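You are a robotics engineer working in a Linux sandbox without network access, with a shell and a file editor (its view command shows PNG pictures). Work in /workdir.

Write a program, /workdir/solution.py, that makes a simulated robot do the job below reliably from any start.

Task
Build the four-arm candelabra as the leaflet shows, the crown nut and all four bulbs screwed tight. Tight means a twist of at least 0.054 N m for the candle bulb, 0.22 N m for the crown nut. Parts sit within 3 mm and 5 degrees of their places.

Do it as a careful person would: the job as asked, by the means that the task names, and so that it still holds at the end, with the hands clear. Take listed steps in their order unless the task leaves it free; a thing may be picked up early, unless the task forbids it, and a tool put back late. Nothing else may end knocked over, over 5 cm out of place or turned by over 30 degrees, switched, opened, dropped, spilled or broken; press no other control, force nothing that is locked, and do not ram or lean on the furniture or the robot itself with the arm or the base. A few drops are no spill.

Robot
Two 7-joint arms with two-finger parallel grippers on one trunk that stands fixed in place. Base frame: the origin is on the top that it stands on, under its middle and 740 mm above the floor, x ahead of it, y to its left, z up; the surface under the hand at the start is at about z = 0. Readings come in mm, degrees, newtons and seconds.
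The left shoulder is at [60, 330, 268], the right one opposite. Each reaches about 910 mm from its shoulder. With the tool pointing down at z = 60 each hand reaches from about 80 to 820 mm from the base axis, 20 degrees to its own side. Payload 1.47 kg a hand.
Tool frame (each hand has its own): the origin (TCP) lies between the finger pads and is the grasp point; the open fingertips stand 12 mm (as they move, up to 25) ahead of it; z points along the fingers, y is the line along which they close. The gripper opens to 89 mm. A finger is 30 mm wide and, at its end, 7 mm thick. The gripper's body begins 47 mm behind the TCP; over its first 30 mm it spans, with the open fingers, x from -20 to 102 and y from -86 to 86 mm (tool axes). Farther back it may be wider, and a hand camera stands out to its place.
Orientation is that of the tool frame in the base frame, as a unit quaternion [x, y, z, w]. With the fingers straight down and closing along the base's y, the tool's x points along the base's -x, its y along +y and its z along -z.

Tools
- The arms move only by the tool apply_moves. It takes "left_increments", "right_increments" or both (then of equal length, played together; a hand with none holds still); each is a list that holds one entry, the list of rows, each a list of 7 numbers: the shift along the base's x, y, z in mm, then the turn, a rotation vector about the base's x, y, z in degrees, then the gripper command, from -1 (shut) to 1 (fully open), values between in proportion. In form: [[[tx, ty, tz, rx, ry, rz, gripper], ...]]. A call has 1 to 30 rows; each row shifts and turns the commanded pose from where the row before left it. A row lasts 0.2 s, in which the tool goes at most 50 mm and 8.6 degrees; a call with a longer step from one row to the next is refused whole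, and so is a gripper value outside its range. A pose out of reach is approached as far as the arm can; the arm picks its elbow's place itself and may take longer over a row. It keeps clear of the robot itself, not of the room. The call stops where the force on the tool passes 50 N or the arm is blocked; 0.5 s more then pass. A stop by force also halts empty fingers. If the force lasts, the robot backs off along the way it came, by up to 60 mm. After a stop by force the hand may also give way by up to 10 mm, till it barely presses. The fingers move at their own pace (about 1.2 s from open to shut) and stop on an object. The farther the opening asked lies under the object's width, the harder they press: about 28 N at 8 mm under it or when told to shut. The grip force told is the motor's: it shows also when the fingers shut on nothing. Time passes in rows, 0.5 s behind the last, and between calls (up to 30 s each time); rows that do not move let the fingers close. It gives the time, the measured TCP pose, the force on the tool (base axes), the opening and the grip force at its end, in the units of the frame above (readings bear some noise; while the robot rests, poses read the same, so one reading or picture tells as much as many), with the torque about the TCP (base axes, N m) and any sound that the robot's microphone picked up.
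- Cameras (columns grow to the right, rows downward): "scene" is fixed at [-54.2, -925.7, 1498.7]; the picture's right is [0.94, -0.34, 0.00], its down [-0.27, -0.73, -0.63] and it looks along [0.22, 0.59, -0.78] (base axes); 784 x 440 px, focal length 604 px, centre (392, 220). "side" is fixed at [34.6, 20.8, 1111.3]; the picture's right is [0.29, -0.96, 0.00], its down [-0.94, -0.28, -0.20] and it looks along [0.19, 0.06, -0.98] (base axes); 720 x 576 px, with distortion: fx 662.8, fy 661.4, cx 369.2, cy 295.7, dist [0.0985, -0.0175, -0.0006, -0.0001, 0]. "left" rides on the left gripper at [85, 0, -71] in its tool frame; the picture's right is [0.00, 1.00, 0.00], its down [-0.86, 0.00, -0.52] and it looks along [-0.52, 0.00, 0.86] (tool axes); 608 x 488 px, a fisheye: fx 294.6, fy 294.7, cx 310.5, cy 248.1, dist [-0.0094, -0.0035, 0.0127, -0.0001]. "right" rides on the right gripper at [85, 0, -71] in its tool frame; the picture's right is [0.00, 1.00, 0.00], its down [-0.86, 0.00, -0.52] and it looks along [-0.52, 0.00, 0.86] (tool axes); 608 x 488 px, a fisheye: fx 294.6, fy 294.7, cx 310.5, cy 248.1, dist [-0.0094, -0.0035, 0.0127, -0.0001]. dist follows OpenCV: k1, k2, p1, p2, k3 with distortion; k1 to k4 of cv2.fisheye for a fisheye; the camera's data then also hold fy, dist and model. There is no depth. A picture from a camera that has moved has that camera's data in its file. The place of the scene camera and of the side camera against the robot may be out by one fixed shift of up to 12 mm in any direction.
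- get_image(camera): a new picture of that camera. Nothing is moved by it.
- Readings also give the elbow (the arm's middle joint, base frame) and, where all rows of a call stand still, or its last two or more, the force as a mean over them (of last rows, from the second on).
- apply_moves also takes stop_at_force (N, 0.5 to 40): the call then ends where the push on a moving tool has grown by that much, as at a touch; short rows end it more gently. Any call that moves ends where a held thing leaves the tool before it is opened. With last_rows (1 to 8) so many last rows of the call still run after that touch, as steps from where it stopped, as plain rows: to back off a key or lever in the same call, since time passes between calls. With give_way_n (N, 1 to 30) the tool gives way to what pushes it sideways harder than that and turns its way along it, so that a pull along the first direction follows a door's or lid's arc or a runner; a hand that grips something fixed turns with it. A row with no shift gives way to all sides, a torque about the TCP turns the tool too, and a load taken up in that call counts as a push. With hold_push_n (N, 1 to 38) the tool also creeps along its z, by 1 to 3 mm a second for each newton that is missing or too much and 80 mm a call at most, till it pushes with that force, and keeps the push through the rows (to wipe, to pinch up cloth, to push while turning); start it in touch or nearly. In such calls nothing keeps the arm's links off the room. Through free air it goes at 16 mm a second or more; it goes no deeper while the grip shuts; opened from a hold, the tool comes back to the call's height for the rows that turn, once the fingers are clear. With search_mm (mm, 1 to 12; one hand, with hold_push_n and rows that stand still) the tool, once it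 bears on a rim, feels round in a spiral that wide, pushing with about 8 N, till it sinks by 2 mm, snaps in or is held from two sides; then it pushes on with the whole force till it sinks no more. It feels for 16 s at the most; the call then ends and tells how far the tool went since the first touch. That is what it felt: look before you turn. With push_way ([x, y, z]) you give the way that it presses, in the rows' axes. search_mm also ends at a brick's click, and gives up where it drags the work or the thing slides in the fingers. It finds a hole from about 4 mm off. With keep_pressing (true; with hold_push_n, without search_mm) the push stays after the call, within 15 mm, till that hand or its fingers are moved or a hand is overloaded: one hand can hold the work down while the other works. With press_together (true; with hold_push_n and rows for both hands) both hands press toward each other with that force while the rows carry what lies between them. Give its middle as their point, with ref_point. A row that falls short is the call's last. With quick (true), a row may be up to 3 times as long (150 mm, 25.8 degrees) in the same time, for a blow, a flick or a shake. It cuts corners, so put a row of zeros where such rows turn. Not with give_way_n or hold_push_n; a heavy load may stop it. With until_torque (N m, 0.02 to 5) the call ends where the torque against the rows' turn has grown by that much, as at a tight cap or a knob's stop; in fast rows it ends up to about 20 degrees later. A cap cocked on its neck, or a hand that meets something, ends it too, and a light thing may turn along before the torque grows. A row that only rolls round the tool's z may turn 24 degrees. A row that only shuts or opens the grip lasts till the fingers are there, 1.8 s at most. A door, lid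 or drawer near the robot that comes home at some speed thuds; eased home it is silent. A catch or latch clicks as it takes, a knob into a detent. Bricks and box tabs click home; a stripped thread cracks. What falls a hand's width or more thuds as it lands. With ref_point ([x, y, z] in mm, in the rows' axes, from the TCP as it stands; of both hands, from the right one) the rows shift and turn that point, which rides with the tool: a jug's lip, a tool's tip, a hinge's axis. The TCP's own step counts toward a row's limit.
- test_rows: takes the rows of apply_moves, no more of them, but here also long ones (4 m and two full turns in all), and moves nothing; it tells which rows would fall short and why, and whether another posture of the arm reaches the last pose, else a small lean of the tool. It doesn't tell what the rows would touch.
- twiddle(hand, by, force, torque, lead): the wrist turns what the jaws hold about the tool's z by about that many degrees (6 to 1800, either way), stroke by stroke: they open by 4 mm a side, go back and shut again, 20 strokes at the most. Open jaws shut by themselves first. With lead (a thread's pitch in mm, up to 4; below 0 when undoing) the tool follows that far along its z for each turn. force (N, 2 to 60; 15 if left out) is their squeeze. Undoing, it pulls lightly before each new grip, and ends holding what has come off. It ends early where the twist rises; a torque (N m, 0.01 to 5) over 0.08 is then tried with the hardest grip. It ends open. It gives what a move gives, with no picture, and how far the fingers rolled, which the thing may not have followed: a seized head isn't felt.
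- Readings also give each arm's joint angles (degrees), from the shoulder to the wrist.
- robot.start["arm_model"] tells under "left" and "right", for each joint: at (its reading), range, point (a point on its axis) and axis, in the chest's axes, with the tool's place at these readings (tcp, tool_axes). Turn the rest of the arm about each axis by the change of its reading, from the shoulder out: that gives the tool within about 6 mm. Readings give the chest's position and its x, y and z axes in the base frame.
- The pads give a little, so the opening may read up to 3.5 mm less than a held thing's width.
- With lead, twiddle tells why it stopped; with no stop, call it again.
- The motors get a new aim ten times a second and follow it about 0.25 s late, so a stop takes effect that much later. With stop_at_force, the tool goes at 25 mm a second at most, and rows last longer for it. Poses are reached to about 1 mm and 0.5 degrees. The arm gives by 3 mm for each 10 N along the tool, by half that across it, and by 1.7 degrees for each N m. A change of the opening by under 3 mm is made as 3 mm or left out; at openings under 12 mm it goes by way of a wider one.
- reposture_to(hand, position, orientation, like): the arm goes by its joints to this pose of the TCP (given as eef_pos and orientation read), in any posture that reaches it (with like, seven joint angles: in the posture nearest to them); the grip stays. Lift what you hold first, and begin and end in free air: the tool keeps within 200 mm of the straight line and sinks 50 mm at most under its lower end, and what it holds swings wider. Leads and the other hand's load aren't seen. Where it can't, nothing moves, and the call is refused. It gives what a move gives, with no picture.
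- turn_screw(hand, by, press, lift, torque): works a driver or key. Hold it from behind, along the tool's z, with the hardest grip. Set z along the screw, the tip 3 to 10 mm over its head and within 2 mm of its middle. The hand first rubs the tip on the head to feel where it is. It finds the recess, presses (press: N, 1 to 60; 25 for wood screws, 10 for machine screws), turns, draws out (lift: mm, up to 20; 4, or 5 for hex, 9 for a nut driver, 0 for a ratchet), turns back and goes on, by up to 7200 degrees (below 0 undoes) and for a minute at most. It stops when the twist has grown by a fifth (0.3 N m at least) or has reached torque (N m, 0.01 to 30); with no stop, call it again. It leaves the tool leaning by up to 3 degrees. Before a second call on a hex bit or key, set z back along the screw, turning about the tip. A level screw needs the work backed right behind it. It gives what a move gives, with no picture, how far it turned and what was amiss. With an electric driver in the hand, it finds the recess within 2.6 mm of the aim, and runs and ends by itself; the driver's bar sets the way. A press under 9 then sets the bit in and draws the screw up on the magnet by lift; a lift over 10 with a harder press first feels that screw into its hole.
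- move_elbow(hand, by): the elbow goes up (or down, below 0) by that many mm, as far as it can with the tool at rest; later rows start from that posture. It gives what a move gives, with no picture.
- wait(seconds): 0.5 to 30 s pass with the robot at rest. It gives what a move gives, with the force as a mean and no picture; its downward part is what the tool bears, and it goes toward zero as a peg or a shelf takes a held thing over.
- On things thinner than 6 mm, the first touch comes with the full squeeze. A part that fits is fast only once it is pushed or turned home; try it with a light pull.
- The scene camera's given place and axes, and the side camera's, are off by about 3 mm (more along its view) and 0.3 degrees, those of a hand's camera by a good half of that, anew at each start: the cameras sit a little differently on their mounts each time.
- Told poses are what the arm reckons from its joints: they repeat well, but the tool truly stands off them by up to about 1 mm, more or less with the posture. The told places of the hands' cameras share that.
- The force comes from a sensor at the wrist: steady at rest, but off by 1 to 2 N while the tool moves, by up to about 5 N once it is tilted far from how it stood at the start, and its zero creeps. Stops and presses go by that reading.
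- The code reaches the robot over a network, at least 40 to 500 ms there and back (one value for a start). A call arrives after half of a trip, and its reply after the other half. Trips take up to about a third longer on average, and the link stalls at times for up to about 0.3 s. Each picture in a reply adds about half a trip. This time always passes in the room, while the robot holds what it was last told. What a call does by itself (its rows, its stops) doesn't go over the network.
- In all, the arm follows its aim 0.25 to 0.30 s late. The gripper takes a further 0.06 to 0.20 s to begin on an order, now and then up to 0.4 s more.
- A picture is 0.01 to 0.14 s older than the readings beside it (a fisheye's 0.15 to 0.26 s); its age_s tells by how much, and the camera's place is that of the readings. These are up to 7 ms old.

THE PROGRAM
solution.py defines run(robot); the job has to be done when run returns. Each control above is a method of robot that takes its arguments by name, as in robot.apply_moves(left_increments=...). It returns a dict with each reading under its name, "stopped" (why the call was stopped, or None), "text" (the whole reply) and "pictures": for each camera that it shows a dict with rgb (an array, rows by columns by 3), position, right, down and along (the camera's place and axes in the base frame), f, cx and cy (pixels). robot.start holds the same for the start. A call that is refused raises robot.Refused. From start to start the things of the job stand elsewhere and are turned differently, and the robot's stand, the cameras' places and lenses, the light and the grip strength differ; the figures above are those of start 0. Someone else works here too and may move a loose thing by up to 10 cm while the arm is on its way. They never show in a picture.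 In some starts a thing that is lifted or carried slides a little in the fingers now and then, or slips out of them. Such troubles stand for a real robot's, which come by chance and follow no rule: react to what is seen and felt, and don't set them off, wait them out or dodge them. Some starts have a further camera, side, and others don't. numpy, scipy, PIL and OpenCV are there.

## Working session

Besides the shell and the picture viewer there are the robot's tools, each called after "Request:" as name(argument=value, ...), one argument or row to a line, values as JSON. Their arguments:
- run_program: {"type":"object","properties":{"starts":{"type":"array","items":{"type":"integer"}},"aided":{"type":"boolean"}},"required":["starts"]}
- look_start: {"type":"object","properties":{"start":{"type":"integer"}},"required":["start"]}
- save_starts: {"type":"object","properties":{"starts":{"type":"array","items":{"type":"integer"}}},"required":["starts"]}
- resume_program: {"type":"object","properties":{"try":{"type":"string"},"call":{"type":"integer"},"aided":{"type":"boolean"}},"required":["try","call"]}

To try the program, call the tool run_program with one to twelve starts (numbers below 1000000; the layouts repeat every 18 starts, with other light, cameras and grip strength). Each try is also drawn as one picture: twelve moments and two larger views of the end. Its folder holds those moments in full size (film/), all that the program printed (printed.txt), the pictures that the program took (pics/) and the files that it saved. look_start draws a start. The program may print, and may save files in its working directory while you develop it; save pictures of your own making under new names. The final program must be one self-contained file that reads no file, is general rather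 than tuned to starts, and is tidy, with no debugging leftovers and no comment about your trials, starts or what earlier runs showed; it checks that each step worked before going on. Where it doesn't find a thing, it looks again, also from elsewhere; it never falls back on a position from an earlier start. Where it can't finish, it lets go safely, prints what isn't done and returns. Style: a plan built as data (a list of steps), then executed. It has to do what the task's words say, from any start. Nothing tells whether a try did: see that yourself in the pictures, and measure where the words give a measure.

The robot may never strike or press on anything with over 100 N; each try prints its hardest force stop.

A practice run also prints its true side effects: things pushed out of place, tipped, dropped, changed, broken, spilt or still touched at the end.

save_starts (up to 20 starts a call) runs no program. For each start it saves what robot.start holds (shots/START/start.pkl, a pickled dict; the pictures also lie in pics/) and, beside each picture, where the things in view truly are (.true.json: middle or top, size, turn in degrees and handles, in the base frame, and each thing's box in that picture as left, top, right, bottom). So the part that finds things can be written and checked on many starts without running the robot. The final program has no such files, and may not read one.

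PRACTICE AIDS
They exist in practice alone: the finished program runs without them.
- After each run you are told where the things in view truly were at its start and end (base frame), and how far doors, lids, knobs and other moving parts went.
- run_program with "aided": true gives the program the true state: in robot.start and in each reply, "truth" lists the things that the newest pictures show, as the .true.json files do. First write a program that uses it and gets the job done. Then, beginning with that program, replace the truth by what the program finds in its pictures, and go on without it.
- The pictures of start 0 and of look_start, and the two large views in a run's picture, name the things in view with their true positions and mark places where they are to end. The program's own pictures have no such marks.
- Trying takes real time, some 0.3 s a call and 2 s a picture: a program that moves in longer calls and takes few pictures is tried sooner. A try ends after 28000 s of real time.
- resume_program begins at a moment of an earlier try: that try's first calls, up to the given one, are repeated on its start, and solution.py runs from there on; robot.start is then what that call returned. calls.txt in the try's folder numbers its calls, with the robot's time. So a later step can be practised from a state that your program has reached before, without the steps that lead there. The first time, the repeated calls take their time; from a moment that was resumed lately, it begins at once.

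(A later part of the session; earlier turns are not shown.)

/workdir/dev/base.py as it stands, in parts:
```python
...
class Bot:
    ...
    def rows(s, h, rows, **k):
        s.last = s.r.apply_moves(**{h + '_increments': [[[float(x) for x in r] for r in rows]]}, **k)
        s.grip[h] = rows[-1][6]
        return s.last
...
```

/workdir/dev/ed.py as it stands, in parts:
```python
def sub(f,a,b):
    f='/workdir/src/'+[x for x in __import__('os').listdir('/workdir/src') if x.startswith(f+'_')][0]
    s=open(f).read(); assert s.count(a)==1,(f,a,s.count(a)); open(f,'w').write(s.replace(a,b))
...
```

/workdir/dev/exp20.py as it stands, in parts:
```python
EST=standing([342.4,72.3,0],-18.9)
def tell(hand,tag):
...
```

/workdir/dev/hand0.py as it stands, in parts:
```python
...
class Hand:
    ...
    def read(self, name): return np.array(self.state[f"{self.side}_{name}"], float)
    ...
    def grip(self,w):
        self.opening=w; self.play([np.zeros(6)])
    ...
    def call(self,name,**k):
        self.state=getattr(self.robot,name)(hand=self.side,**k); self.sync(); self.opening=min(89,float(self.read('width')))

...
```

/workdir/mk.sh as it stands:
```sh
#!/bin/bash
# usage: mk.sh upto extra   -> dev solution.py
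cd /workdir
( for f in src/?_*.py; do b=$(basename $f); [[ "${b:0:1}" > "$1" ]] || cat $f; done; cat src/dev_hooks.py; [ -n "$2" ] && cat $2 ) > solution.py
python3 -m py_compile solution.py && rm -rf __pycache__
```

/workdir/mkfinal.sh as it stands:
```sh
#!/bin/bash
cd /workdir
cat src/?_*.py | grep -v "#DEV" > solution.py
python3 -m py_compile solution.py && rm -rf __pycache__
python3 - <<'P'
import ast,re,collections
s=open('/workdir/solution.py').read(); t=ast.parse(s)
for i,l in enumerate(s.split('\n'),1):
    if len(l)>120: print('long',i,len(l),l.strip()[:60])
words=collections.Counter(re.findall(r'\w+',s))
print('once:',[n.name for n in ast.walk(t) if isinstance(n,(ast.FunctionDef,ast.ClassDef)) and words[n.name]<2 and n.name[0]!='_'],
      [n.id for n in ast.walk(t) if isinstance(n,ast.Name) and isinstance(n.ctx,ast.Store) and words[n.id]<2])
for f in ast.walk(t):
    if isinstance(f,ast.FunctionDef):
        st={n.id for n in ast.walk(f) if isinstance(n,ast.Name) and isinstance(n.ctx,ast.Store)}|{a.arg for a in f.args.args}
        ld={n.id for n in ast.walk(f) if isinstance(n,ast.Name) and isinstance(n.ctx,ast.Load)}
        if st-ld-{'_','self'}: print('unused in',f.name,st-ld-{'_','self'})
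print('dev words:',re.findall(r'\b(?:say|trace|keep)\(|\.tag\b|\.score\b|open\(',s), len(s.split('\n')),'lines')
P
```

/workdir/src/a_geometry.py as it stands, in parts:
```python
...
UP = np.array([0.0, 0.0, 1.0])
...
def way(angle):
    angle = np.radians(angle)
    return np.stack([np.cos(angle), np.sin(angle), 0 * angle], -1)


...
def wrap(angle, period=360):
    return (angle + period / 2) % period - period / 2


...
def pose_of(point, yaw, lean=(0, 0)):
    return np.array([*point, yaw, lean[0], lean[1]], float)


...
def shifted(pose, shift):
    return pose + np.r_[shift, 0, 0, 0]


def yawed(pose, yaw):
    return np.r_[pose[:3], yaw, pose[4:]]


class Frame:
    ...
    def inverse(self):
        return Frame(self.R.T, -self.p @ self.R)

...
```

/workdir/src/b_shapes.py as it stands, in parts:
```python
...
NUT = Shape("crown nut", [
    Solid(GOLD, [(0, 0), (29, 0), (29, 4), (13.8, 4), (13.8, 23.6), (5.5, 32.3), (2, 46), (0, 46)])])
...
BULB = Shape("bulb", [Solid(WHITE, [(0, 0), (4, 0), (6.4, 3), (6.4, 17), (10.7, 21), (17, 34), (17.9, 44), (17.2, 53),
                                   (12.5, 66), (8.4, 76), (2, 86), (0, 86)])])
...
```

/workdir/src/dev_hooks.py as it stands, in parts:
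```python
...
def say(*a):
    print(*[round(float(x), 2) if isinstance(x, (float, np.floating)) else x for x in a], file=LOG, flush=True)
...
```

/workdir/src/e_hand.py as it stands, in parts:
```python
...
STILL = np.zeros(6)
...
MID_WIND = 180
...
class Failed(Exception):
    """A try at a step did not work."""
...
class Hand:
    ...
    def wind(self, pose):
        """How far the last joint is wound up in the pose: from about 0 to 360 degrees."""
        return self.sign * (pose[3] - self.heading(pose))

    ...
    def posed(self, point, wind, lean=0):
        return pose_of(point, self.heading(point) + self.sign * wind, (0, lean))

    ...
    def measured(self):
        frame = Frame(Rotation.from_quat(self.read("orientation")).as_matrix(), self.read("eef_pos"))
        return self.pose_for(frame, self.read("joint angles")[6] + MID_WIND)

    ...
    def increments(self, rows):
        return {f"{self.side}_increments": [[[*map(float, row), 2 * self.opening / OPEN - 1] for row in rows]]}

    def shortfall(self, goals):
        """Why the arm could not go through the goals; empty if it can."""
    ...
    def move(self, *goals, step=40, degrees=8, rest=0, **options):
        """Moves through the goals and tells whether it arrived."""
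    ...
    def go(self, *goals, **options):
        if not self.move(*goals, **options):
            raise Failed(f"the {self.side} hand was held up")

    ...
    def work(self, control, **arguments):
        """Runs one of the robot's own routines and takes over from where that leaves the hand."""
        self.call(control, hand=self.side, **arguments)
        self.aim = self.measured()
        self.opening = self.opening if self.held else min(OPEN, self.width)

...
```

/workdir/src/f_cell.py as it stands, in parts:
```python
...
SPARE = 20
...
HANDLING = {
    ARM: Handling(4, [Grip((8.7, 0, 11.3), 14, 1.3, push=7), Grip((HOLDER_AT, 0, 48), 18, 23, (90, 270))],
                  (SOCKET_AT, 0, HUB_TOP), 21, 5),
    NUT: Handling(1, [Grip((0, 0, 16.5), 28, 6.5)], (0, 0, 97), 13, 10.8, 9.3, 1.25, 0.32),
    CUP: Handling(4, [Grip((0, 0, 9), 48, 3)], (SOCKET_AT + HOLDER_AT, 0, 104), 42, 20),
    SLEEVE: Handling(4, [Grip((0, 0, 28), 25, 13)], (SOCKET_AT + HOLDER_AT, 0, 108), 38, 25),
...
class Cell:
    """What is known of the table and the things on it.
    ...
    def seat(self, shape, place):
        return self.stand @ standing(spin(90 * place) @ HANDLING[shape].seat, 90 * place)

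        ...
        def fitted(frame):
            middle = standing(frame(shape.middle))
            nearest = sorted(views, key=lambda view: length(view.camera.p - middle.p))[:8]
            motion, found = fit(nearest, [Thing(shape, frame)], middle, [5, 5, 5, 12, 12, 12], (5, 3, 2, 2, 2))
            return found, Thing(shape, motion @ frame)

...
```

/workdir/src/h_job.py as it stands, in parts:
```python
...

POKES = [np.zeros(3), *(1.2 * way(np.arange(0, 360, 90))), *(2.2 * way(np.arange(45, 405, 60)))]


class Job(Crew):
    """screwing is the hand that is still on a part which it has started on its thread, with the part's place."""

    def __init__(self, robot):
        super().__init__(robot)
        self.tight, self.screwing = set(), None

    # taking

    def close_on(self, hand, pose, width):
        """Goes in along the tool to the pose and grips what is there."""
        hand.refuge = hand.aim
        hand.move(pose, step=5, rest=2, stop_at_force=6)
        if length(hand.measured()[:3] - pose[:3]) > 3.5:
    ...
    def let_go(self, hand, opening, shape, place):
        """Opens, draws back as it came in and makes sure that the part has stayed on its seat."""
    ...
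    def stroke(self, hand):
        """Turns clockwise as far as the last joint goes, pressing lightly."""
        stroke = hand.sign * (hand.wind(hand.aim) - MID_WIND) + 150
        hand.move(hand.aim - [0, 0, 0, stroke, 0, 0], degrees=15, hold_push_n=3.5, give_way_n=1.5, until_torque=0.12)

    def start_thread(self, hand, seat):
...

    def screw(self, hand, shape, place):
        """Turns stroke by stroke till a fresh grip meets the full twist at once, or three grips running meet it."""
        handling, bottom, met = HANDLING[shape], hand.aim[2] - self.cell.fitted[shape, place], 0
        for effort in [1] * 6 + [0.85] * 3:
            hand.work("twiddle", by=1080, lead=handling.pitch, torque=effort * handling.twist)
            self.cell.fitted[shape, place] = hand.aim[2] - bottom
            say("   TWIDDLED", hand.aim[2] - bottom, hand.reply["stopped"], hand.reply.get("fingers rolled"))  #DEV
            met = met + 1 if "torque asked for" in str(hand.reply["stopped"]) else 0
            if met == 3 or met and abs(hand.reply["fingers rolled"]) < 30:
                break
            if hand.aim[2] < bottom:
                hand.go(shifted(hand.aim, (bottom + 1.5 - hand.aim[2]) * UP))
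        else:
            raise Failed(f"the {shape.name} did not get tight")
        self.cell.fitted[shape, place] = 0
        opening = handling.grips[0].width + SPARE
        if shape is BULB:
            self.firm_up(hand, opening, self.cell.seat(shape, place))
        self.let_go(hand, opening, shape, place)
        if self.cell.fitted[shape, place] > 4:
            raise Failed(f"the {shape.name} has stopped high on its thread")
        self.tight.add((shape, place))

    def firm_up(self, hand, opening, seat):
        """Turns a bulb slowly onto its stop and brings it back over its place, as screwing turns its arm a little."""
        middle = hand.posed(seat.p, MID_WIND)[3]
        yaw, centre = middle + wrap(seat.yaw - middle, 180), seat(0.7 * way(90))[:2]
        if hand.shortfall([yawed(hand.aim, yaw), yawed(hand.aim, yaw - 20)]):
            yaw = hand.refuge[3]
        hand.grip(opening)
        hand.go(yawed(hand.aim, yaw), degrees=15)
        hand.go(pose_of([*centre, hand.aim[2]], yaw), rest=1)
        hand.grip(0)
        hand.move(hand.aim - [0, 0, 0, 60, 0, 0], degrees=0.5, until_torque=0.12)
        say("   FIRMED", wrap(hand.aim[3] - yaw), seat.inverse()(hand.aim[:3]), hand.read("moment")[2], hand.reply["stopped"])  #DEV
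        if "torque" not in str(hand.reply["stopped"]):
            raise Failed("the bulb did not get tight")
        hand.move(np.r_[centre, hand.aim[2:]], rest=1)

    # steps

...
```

Request:
resume_program(
  try="046_start898532",
  call=1014,
  aided=true,
)

```text
start 898532: the program ran to its end; ended at 2027 s after 19 calls; force stops 0; side effects: none; picture: runs/053_start898532/film.png
truly, at the start (base frame, mm): candelabra stand middle [343.0, 72.0, 55.0], turned -19.0 degrees; candelabra arm middle [414.0, 443.0, 54.0], turned -179.0 degrees; enamel drip cup middle [151.0, 388.0, 7.0], turned -128.0 degrees; candle sleeve middle [311.0, -69.0, 19.0], turned -114.0 degrees; candelabra arm middle [416.0, 383.0, 54.0], turned -179.0 degrees; enamel drip cup middle [239.0, 420.0, 7.0], turned -109.0 degrees; candle sleeve middle [296.0, -171.0, 19.0], turned -84.0 degrees; candelabra arm middle [417.0, 323.0, 54.0], turned -179.0 degrees; enamel drip cup middle [184.0, 307.0, 7.0], turned -91.0 degrees; candle sleeve middle [306.0, -224.0, 19.0], turned -125.0 degrees; candelabra arm middle [418.0, 263.0, 54.0], turned -179.0 degrees; enamel drip cup middle [135.0, 169.0, 7.0], turned -86.0 degrees; candle sleeve middle [232.0, -316.0, 19.0], turned -76.0 degrees; candle bulb middle [405.0, -112.0, 51.0], turned 102.0 degrees; candle bulb middle [417.0, -170.0, 51.0], turned 102.0 degrees; candle bulb middle [430.0, -229.0, 51.0], turned 102.0 degrees
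truly, at the end (base frame, mm): candelabra stand middle [343.0, 72.0, 55.0], turned -19.0 degrees; candelabra arm middle [408.0, 50.0, 104.0], turned -19.0 degrees; enamel drip cup middle [306.0, -31.0, 111.0], turned 149.0 degrees; candle sleeve middle [446.0, 37.0, 127.0], turned -72.0 degrees; candelabra arm middle [278.0, 93.0, 104.0], turned 161.0 degrees; enamel drip cup middle [378.0, 175.0, 111.0], turned 172.0 degrees; candle sleeve middle [377.0, 175.0, 127.0], turned -28.0 degrees; candelabra arm middle [365.0, 137.0, 104.0], turned 72.0 degrees; enamel drip cup middle [239.0, 106.0, 111.0], turned -80.0 degrees; candle sleeve middle [306.0, -31.0, 127.0], turned 129.0 degrees; candelabra arm middle [320.0, 7.0, 104.0], turned -110.0 degrees; enamel drip cup middle [446.0, 37.0, 111.0], turned -135.0 degrees; candle sleeve middle [239.0, 106.0, 127.0], turned -34.0 degrees; candle bulb middle [446.0, 37.0, 172.0], turned 22.0 degrees; candle bulb middle [306.0, -31.0, 172.0], turned 6.0 degrees; candle bulb middle [430.0, -229.0, 51.0], turned 102.0 degrees
tw 803    ([343.0, 72.0], -19.0)   0.2/-0.1  -0.4/-0.1   0.7/-0.1  -3.2/-2.1 hand r -1.4 t -1.8 z 188.1 yaw -41 F [-0.4  0.5  0.1] M -0.01 w 50.7
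gripped   ([343.0, 72.0], -19.0)   0.2/-0.1   0.1/-0.1   0.7/-0.1  -2.2/-2.1 hand r -0.4 t -2.4 z 188.6 yaw 1 F [ 0.3 -7.   2.6] M 0.08 w 34.7
turned    ([343.0, 72.0], -19.0)   0.2/-0.1   0.1/-0.1   0.7/-0.1  -2.1/-2.1 hand r -0.3 t -2.4 z 188.6 yaw 1 F [-0.3 -0.4  0.2] M 0.01 w 34.7
centred   ([343.0, 72.0], -19.0)   0.2/-0.1   0.1/ 0.9   1.6/-0.1  -2.0/-2.1 hand r -0.2 t -1.9 z 188.7 yaw 1 F [ 0.7 -6.1  1.5] M 0.01 w 34.7
open      ([343.0, 72.0], -19.0)   0.2/-0.1   0.1/ 0.9   1.6/-0.1  -2.0/-2.1 hand r -0.2 t -1.9 z 188.6 yaw 1 F [-0.4  0.6 -0.1] M -0.01 w 55.2
turn 1    ([343.0, 72.0], -19.0)   0.2/-0.1   0.1/ 0.9   1.6/-0.1  -1.0/-1.1 hand r -0.2 t -1.3 z 189.0 yaw -0 F [ 1.1 -5.6  1.8] M 0.46 w 34.4
```

```bash
cd /workdir && ./mkfinal.sh >/dev/null; cat > dev/y4.py <<'E'
import glob,re,numpy as np
num=lambda s:np.array(re.findall(r'-?\d+\.?\d*',s),float)
P=lambda x:num(x[x.index('['):x.index(']')])
R=[]
for f in sorted(glob.glob('/workdir/runs/04[0-7]_start*/log.txt')):
    L=open(f).read().split('\n')
    for i,l in enumerate(L):
        if l.startswith('STEP screw bulb') and 'STROKE' in L[i-1]:
            h1=P(L[i-1])[2]; j=i-2
            while not('PRESSED' in L[j] or 'TOUCH' in L[j] or 'SEARCHED' in L[j]): j-=1
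            h0=P(L[j])[2]; k=j
            while not L[k].startswith('   . '): k-=1
            a,b=P(L[k]),P(L[i-2]); tw=[]; m=i+1
            while 'FIRMED' not in L[m] and not L[m].startswith('STEP'):
                if 'TWIDDLED' in L[m]: tw.append((float(L[m].split()[1]),float(L[m].split()[-1])))
                m+=1
            if 'FIRMED' in L[m]: R.append((h0,h1,a[3]-b[3],sum(t[1] for t in tw),tw[0][0],len(tw),float(L[m].split()[1])))
A=np.array(R); np.set_printoptions(precision=1,suppress=True,linewidth=160); print(len(A))
q=[0,1,5,25,50,75,95,99,100]
for n,v in [('h0',A[:,0]),('h1',A[:,1]),('stroke',A[:,2]),('rolled',A[:,3]),('sum',A[:,2]+A[:,3]),('rolled-h1',A[:,3]-A[:,1]/2.8*360),('rolled+ (h0-h1)',A[:,3]+(A[:,0]-A[:,1])/2.8*360),('firm',A[:,6])]: print('%-16s'%n,np.percentile(v,q))
print(np.histogram(A[:,6],np.arange(-10,1.)))
print(A[np.argsort(A[:,2]+A[:,3])][::12])
E
python3 dev/y4.py
```

```text
Traceback (most recent call last):
  File "/workdir/dev/y4.py", line 14, in <module>
    while 'FIRMED' not in L[m] and not L[m].startswith('STEP'):
                          ~^^^
IndexError: list index out of range
```

```bash
cd /workdir && sed -i "s/L=open(f).read().split('\\\\n')/L=open(f).read().split('\\\\n')+['STEP']/" dev/y4.py && python3 dev/y4.py
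```

```text
181
h0               [ 7.4  7.6  7.9  8.4  8.6  8.8  9.3  9.7 11.9]
h1               [5.  5.2 5.4 5.9 6.3 6.6 7.  7.4 7.7]
stroke           [132.6 221.  276.  279.  281.1 284.9 289.6 290.9 291.1]
rolled           [729.  740.6 772.  774.  781.  784.  799.  857.  931. ]
sum              [1017.2 1026.5 1050.5 1056.  1062.3 1065.2 1072.9 1081.5 1151.6]
rolled-h1        [-234.  -151.5 -117.   -72.6  -34.    24.4   67.9  123.4  141.1]
rolled+ (h0-h1)  [ 965.9  997.4 1029.3 1054.9 1080.7 1097.4 1145.  1167.5 1568.1]
firm             [-11.2  -9.   -8.2  -6.6  -5.1  -3.5  -1.3  -0.6  -0.3]
(array([ 1,  8, 24, 24, 37, 30, 18, 18, 15,  5]), array([-10.,  -9.,  -8.,  -7.,  -6.,  -5.,  -4.,  -3.,  -2.,  -1.,   0.]))
[[  8.7   6.1 288.2 729.    0.9   2.   -5.8]
 [  8.6   6.1 279.  772.    4.1   2.   -6.8]
 [  8.4   6.8 197.3 856.    0.8   2.   -2.8]
 [  8.7   6.4 280.8 774.    3.    2.   -5.8]
 [  8.6   6.3 284.4 772.    0.3   2.   -6.1]
 [  8.4   5.4 278.3 780.    1.    2.   -0.3]
 [  8.7   6.4 286.3 774.    1.3   2.   -6.1]
 [  8.3   6.1 279.8 782.    0.6   2.   -6.8]
 [  9.    6.3 289.7 773.    5.8   2.   -7.3]
 [  8.6   6.6 290.3 773.    2.4   2.   -6.7]
 [  8.5   5.8 290.1 774.    1.6   2.   -5.4]
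 [  8.9   6.5 280.9 784.    2.1   2.   -3.6]
 [  9.    6.6 277.7 789.    2.7   2.   -5.9]
 [  8.9   6.8 283.2 785.    2.7   2.   -4.3]
 [  8.5   6.2 280.  792.    0.8   2.   -7. ]
 [ 11.9   6.4 290.6 861.   -0.5   2.   -7.1]]
```

```bash
cd /workdir/dev && cat ed.py && python3 - <<'E'
from ed import *
import re
p='/workdir/src/h_job.py'; s=open(p).read()
a=s.index('    def screw(self, hand, shape, place):'); b=s.index('    # steps')
s=s[:a]+'''    def screw(self, hand, shape, place):
        """Screws a started part tight, lets go of it and makes sure that it is down."""
        bottom = hand.aim[2] - self.cell.fitted[shape, place]
        if not (self.ease_home(hand, bottom, place) if shape is BULB else self.drive_home(hand, bottom)):
            raise Failed(f"the {shape.name} did not get tight")
        self.cell.fitted[shape, place] = 0
        self.let_go(hand, HANDLING[shape].grips[0].width + SPARE, shape, place)
        if self.cell.fitted[shape, place] > 4:
            raise Failed(f"the {shape.name} has stopped high on its thread")
        self.tight.add((shape, place))

    def twiddle(self, hand, shape, angle, effort=1):
        """Turns stroke by stroke, by the angle at most, and tells whether the twist was reached."""
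        hand.work("twiddle", by=angle, lead=HANDLING[shape].pitch, torque=effort * HANDLING[shape].twist)
        say("   TWIDDLED", hand.aim[2], hand.reply["stopped"], hand.reply.get("fingers rolled"))  #DEV
        return "torque asked for" in str(hand.reply["stopped"])

    def drive_home(self, hand, bottom):
        """Turns the nut till a fresh grip meets the full twist at once, or three grips running meet it."""
        met = 0
        for effort in [1] * 6 + [0.85] * 3:
            met = met + 1 if self.twiddle(hand, NUT, 1080, effort) else 0
            if met == 3 or met and abs(hand.reply["fingers rolled"]) < 30:
                return True
            if hand.aim[2] < bottom:
                hand.go(shifted(hand.aim, (bottom + 1.5 - hand.aim[2]) * UP))
        return False

    def ease_home(self, hand, bottom, place):
        """Turns a bulb briskly to short of its stop, then slowly till a fresh grip meets the twist again at once.

        Meeting the stop at speed would wrench the bulb's arm round in its socket.
        """
        met = self.twiddle(hand, BULB, round(BULB_FREE_TURN - self.started))
        for _ in range(12):
            turned = self.firm_up(hand, bottom, self.cell.seat(BULB, place))
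            if met and turned < 12:
                return True
            met = turned < np.inf
        return False

    def firm_up(self, hand, bottom, seat):
        """Grips a bulb over its place, which sets its arm straight, and gives the slow turn up to the twist, if met."""
        middle, quarter = hand.posed(seat.p, MID_WIND)[3] + 40, np.array([0, 0, -HANDLING[BULB].pitch / 4, -90, 0, 0])
        start = pose_of([*seat(0.7 * way(90))[:2], bottom + 1], middle + wrap(seat.yaw - middle, 180))
        if hand.shortfall([start, start + quarter]):
            start[3] = hand.refuge[3]
        hand.grip(HANDLING[BULB].grips[0].width + SPARE)
        hand.go(yawed(hand.aim, start[3]), degrees=15)
        hand.go(start, rest=1)
        hand.grip(0)
        hand.move(hand.aim + quarter, degrees=0.5, until_torque=FIRM)
        turned = start[3] - hand.aim[3] if "torque" in str(hand.reply["stopped"]) else np.inf
        say("   FIRMED", turned, seat.inverse()(hand.aim[:3]), hand.read("moment")[2], hand.reply["stopped"])  #DEV
        hand.move(np.r_[start[:2], hand.aim[2:]], rest=1)
        return turned

'''+s[b:]
open(p,'w').write(s)
sub('h','''        stroke = hand.sign * (hand.wind(hand.aim) - MID_WIND) + 150
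        hand.move(hand.aim - [0, 0, 0, stroke, 0, 0], degrees=15, hold_push_n=3.5, give_way_n=1.5, until_torque=0.12)
''','''        yaw, stroke = hand.aim[3], hand.sign * (hand.wind(hand.aim) - MID_WIND) + 150
        hand.move(hand.aim - [0, 0, 0, stroke, 0, 0], degrees=15, hold_push_n=3.5, give_way_n=1.5, until_torque=FIRM)
        self.started = yaw - hand.aim[3]
''')
sub('h','''*(2.2 * way(np.arange(45, 405, 60)))]
''','''*(2.2 * way(np.arange(45, 405, 60)))]
BULB_FREE_TURN = 1000  # degrees; the thread is nearly three turns long
FIRM = 0.12  # N m
''')
sub('h','''    """screwing is the hand that is still on a part which it has started on its thread, with the part's place."""
''','''    """screwing is the hand that is still on a part which it has started on its thread, with the part's place.

    started is the turn that the part has had in that first stroke.
    """
''')
sub('h','self.tight, self.screwing = set(), None','self.tight, self.screwing, self.started = set(), None, 0')
E
cd /workdir && ./mkfinal.sh && cat dev/exp20base.py > dev/exp20.py && cat >> dev/exp20.py <<'E'
def run(robot):
    hand=Hand(robot,'right'); job=Job.__new__(Job); job.cell=Cell.__new__(Cell); job.cell.stand=EST; job.started=283
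    hand.refuge=hand.aim+[0,0,30,283,0,0]
    f=Job.firm_up
    def g(self,hand,b,seat):
        tell(hand,'before'); t=f(self,hand,b,seat); tell(hand,'firm %.1f'%t); return t
    Job.firm_up=g
    print(job.ease_home(hand,hand.aim[2]-6.3,3))
    for k in range(10):
        g=hand.aim-[0,0,0,1,0,0]; hand.call("apply_moves", **hand.increments(hand.rows([g],1,8)+[STILL]*3)); hand.aim=g; print('turn',k+1,round(hand.measured()[3],1),hand.read('moment')[2])
        if abs(hand.read('moment')[2])>.3: break
    hand.grip(55); tell(hand,'open')
E
./mk.sh z dev/exp20.py
```

```text
def sub(f,a,b):
    f='/workdir/src/'+[x for x in __import__('os').listdir('/workdir/src') if x.startswith(f+'_')][0]
    s=open(f).read(); assert s.count(a)==1,(f,a,s.count(a)); open(f,'w').write(s.replace(a,b))
def span(f,a,b,new):
    f='/workdir/src/'+[x for x in __import__('os').listdir('/workdir/src') if x.startswith(f+'_')][0]
    s=open(f).read(); assert s.count(a)==1,(f,a,s.count(a)); i=s.index(a); j=s.index(b,i+1) if b else len(s); open(f,'w').write(s[:i]+new+s[j:])
once: ['run'] []
dev words: [] 1832 lines
```

Request:
resume_program(
  try="046_start898532",
  call=1014,
  aided=true,
)

```text
start 898532: the program ran to its end; ended at 2071 s after 37 calls; force stops 0; side effects: none; picture: runs/054_start898532/film.png
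truly, at the start (base frame, mm): candelabra stand middle [343.0, 72.0, 55.0], turned -19.0 degrees; candelabra arm middle [414.0, 443.0, 54.0], turned -179.0 degrees; enamel drip cup middle [151.0, 388.0, 7.0], turned -128.0 degrees; candle sleeve middle [311.0, -69.0, 19.0], turned -114.0 degrees; candelabra arm middle [416.0, 383.0, 54.0], turned -179.0 degrees; enamel drip cup middle [239.0, 420.0, 7.0], turned -109.0 degrees; candle sleeve middle [296.0, -171.0, 19.0], turned -84.0 degrees; candelabra arm middle [417.0, 323.0, 54.0], turned -179.0 degrees; enamel drip cup middle [184.0, 307.0, 7.0], turned -91.0 degrees; candle sleeve middle [306.0, -224.0, 19.0], turned -125.0 degrees; candelabra arm middle [418.0, 263.0, 54.0], turned -179.0 degrees; enamel drip cup middle [135.0, 169.0, 7.0], turned -86.0 degrees; candle sleeve middle [232.0, -316.0, 19.0], turned -76.0 degrees; candle bulb middle [405.0, -112.0, 51.0], turned 102.0 degrees; candle bulb middle [417.0, -170.0, 51.0], turned 102.0 degrees; candle bulb middle [430.0, -229.0, 51.0], turned 102.0 degrees
truly, at the end (base frame, mm): candelabra stand middle [343.0, 72.0, 55.0], turned -19.0 degrees; candelabra arm middle [408.0, 50.0, 104.0], turned -19.0 degrees; enamel drip cup middle [307.0, -31.0, 111.0], turned 150.0 degrees; candle sleeve middle [446.0, 37.0, 127.0], turned -72.0 degrees; candelabra arm middle [278.0, 94.0, 104.0], turned 161.0 degrees; enamel drip cup middle [378.0, 175.0, 111.0], turned 172.0 degrees; candle sleeve middle [378.0, 175.0, 127.0], turned -28.0 degrees; candelabra arm middle [365.0, 137.0, 104.0], turned 71.0 degrees; enamel drip cup middle [239.0, 107.0, 111.0], turned -80.0 degrees; candle sleeve middle [307.0, -31.0, 127.0], turned 130.0 degrees; candelabra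 arm middle [320.0, 7.0, 104.0], turned -109.0 degrees; enamel drip cup middle [446.0, 37.0, 111.0], turned -136.0 degrees; candle sleeve middle [239.0, 107.0, 127.0], turned -34.0 degrees; candle bulb middle [446.0, 37.0, 172.0], turned 22.0 degrees; candle bulb middle [307.0, -31.0, 173.0], turned 8.0 degrees; candle bulb middle [430.0, -229.0, 51.0], turned 102.0 degrees
before    ([343.0, 72.0], -19.0)   0.2/-0.1  -0.4/-0.1   0.7/-0.1  -0.0/-0.1 hand r -0.6 t -0.1 z 188.8 yaw -168 F [-0.5  0.7  0. ] M -0.02 w 51.2
firm inf  ([343.0, 72.0], -19.0)   0.2/-0.1  -0.4/-0.1   0.7/-0.1  -0.0/-0.1 hand r 0.3 t 1.1 z 188.0 yaw -90 F [-0.2  0.3  0.2] M 0.05 w 34.7
before    ([343.0, 72.0], -19.0)   0.2/-0.1  -0.4/-0.1   0.7/-0.1  -0.0/-0.1 hand r 0.3 t 1.1 z 188.0 yaw -90 F [-0.2  0.3  0.2] M 0.05 w 34.7
firm 11.8 ([343.0, 72.0], -19.0)   0.2/-0.1  -0.4/-0.1   0.7/-0.1  -0.0/-0.1 hand r 0.1 t 0.3 z 188.9 yaw -12 F [-0.1  0.6 -0.1] M 0.01 w 34.7
before    ([343.0, 72.0], -19.0)   0.2/-0.1  -0.4/-0.1   0.7/-0.1  -0.0/-0.1 hand r 0.1 t 0.3 z 188.9 yaw -12 F [-0.1  0.6 -0.1] M 0.01 w 34.7
firm 0.1  ([343.0, 72.0], -19.0)   0.2/-0.1  -0.4/-0.1   0.7/-0.1  -0.0/-0.1 hand r 0.4 t 0.4 z 188.9 yaw -0 F [ 0.3  0.2 -0.2] M 0.00 w 34.4
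True
turn 1 -109.2 0.43
open      ([343.0, 72.0], -19.0)   0.2/-0.1  -0.4/-0.1   0.7/-0.1  -0.0/-0.1 hand r 0.3 t 0.2 z 188.9 yaw -1 F [-0.3  0.8 -0.2] M -0.02 w 55.2
```

```bash
cd /workdir && ./mk.sh z && grep -c "def ease_home" solution.py && python3 -c "
import random; random.seed(55); print([random.randrange(100000,990000)//18*18+k for k in (0,2,3,4,6,7,10,11,12,13,16,17)])"
```

```text
1
[194724, 305768, 257259, 875290, 417390, 982105, 183538, 883433, 292692, 416605, 192814, 468719]
```

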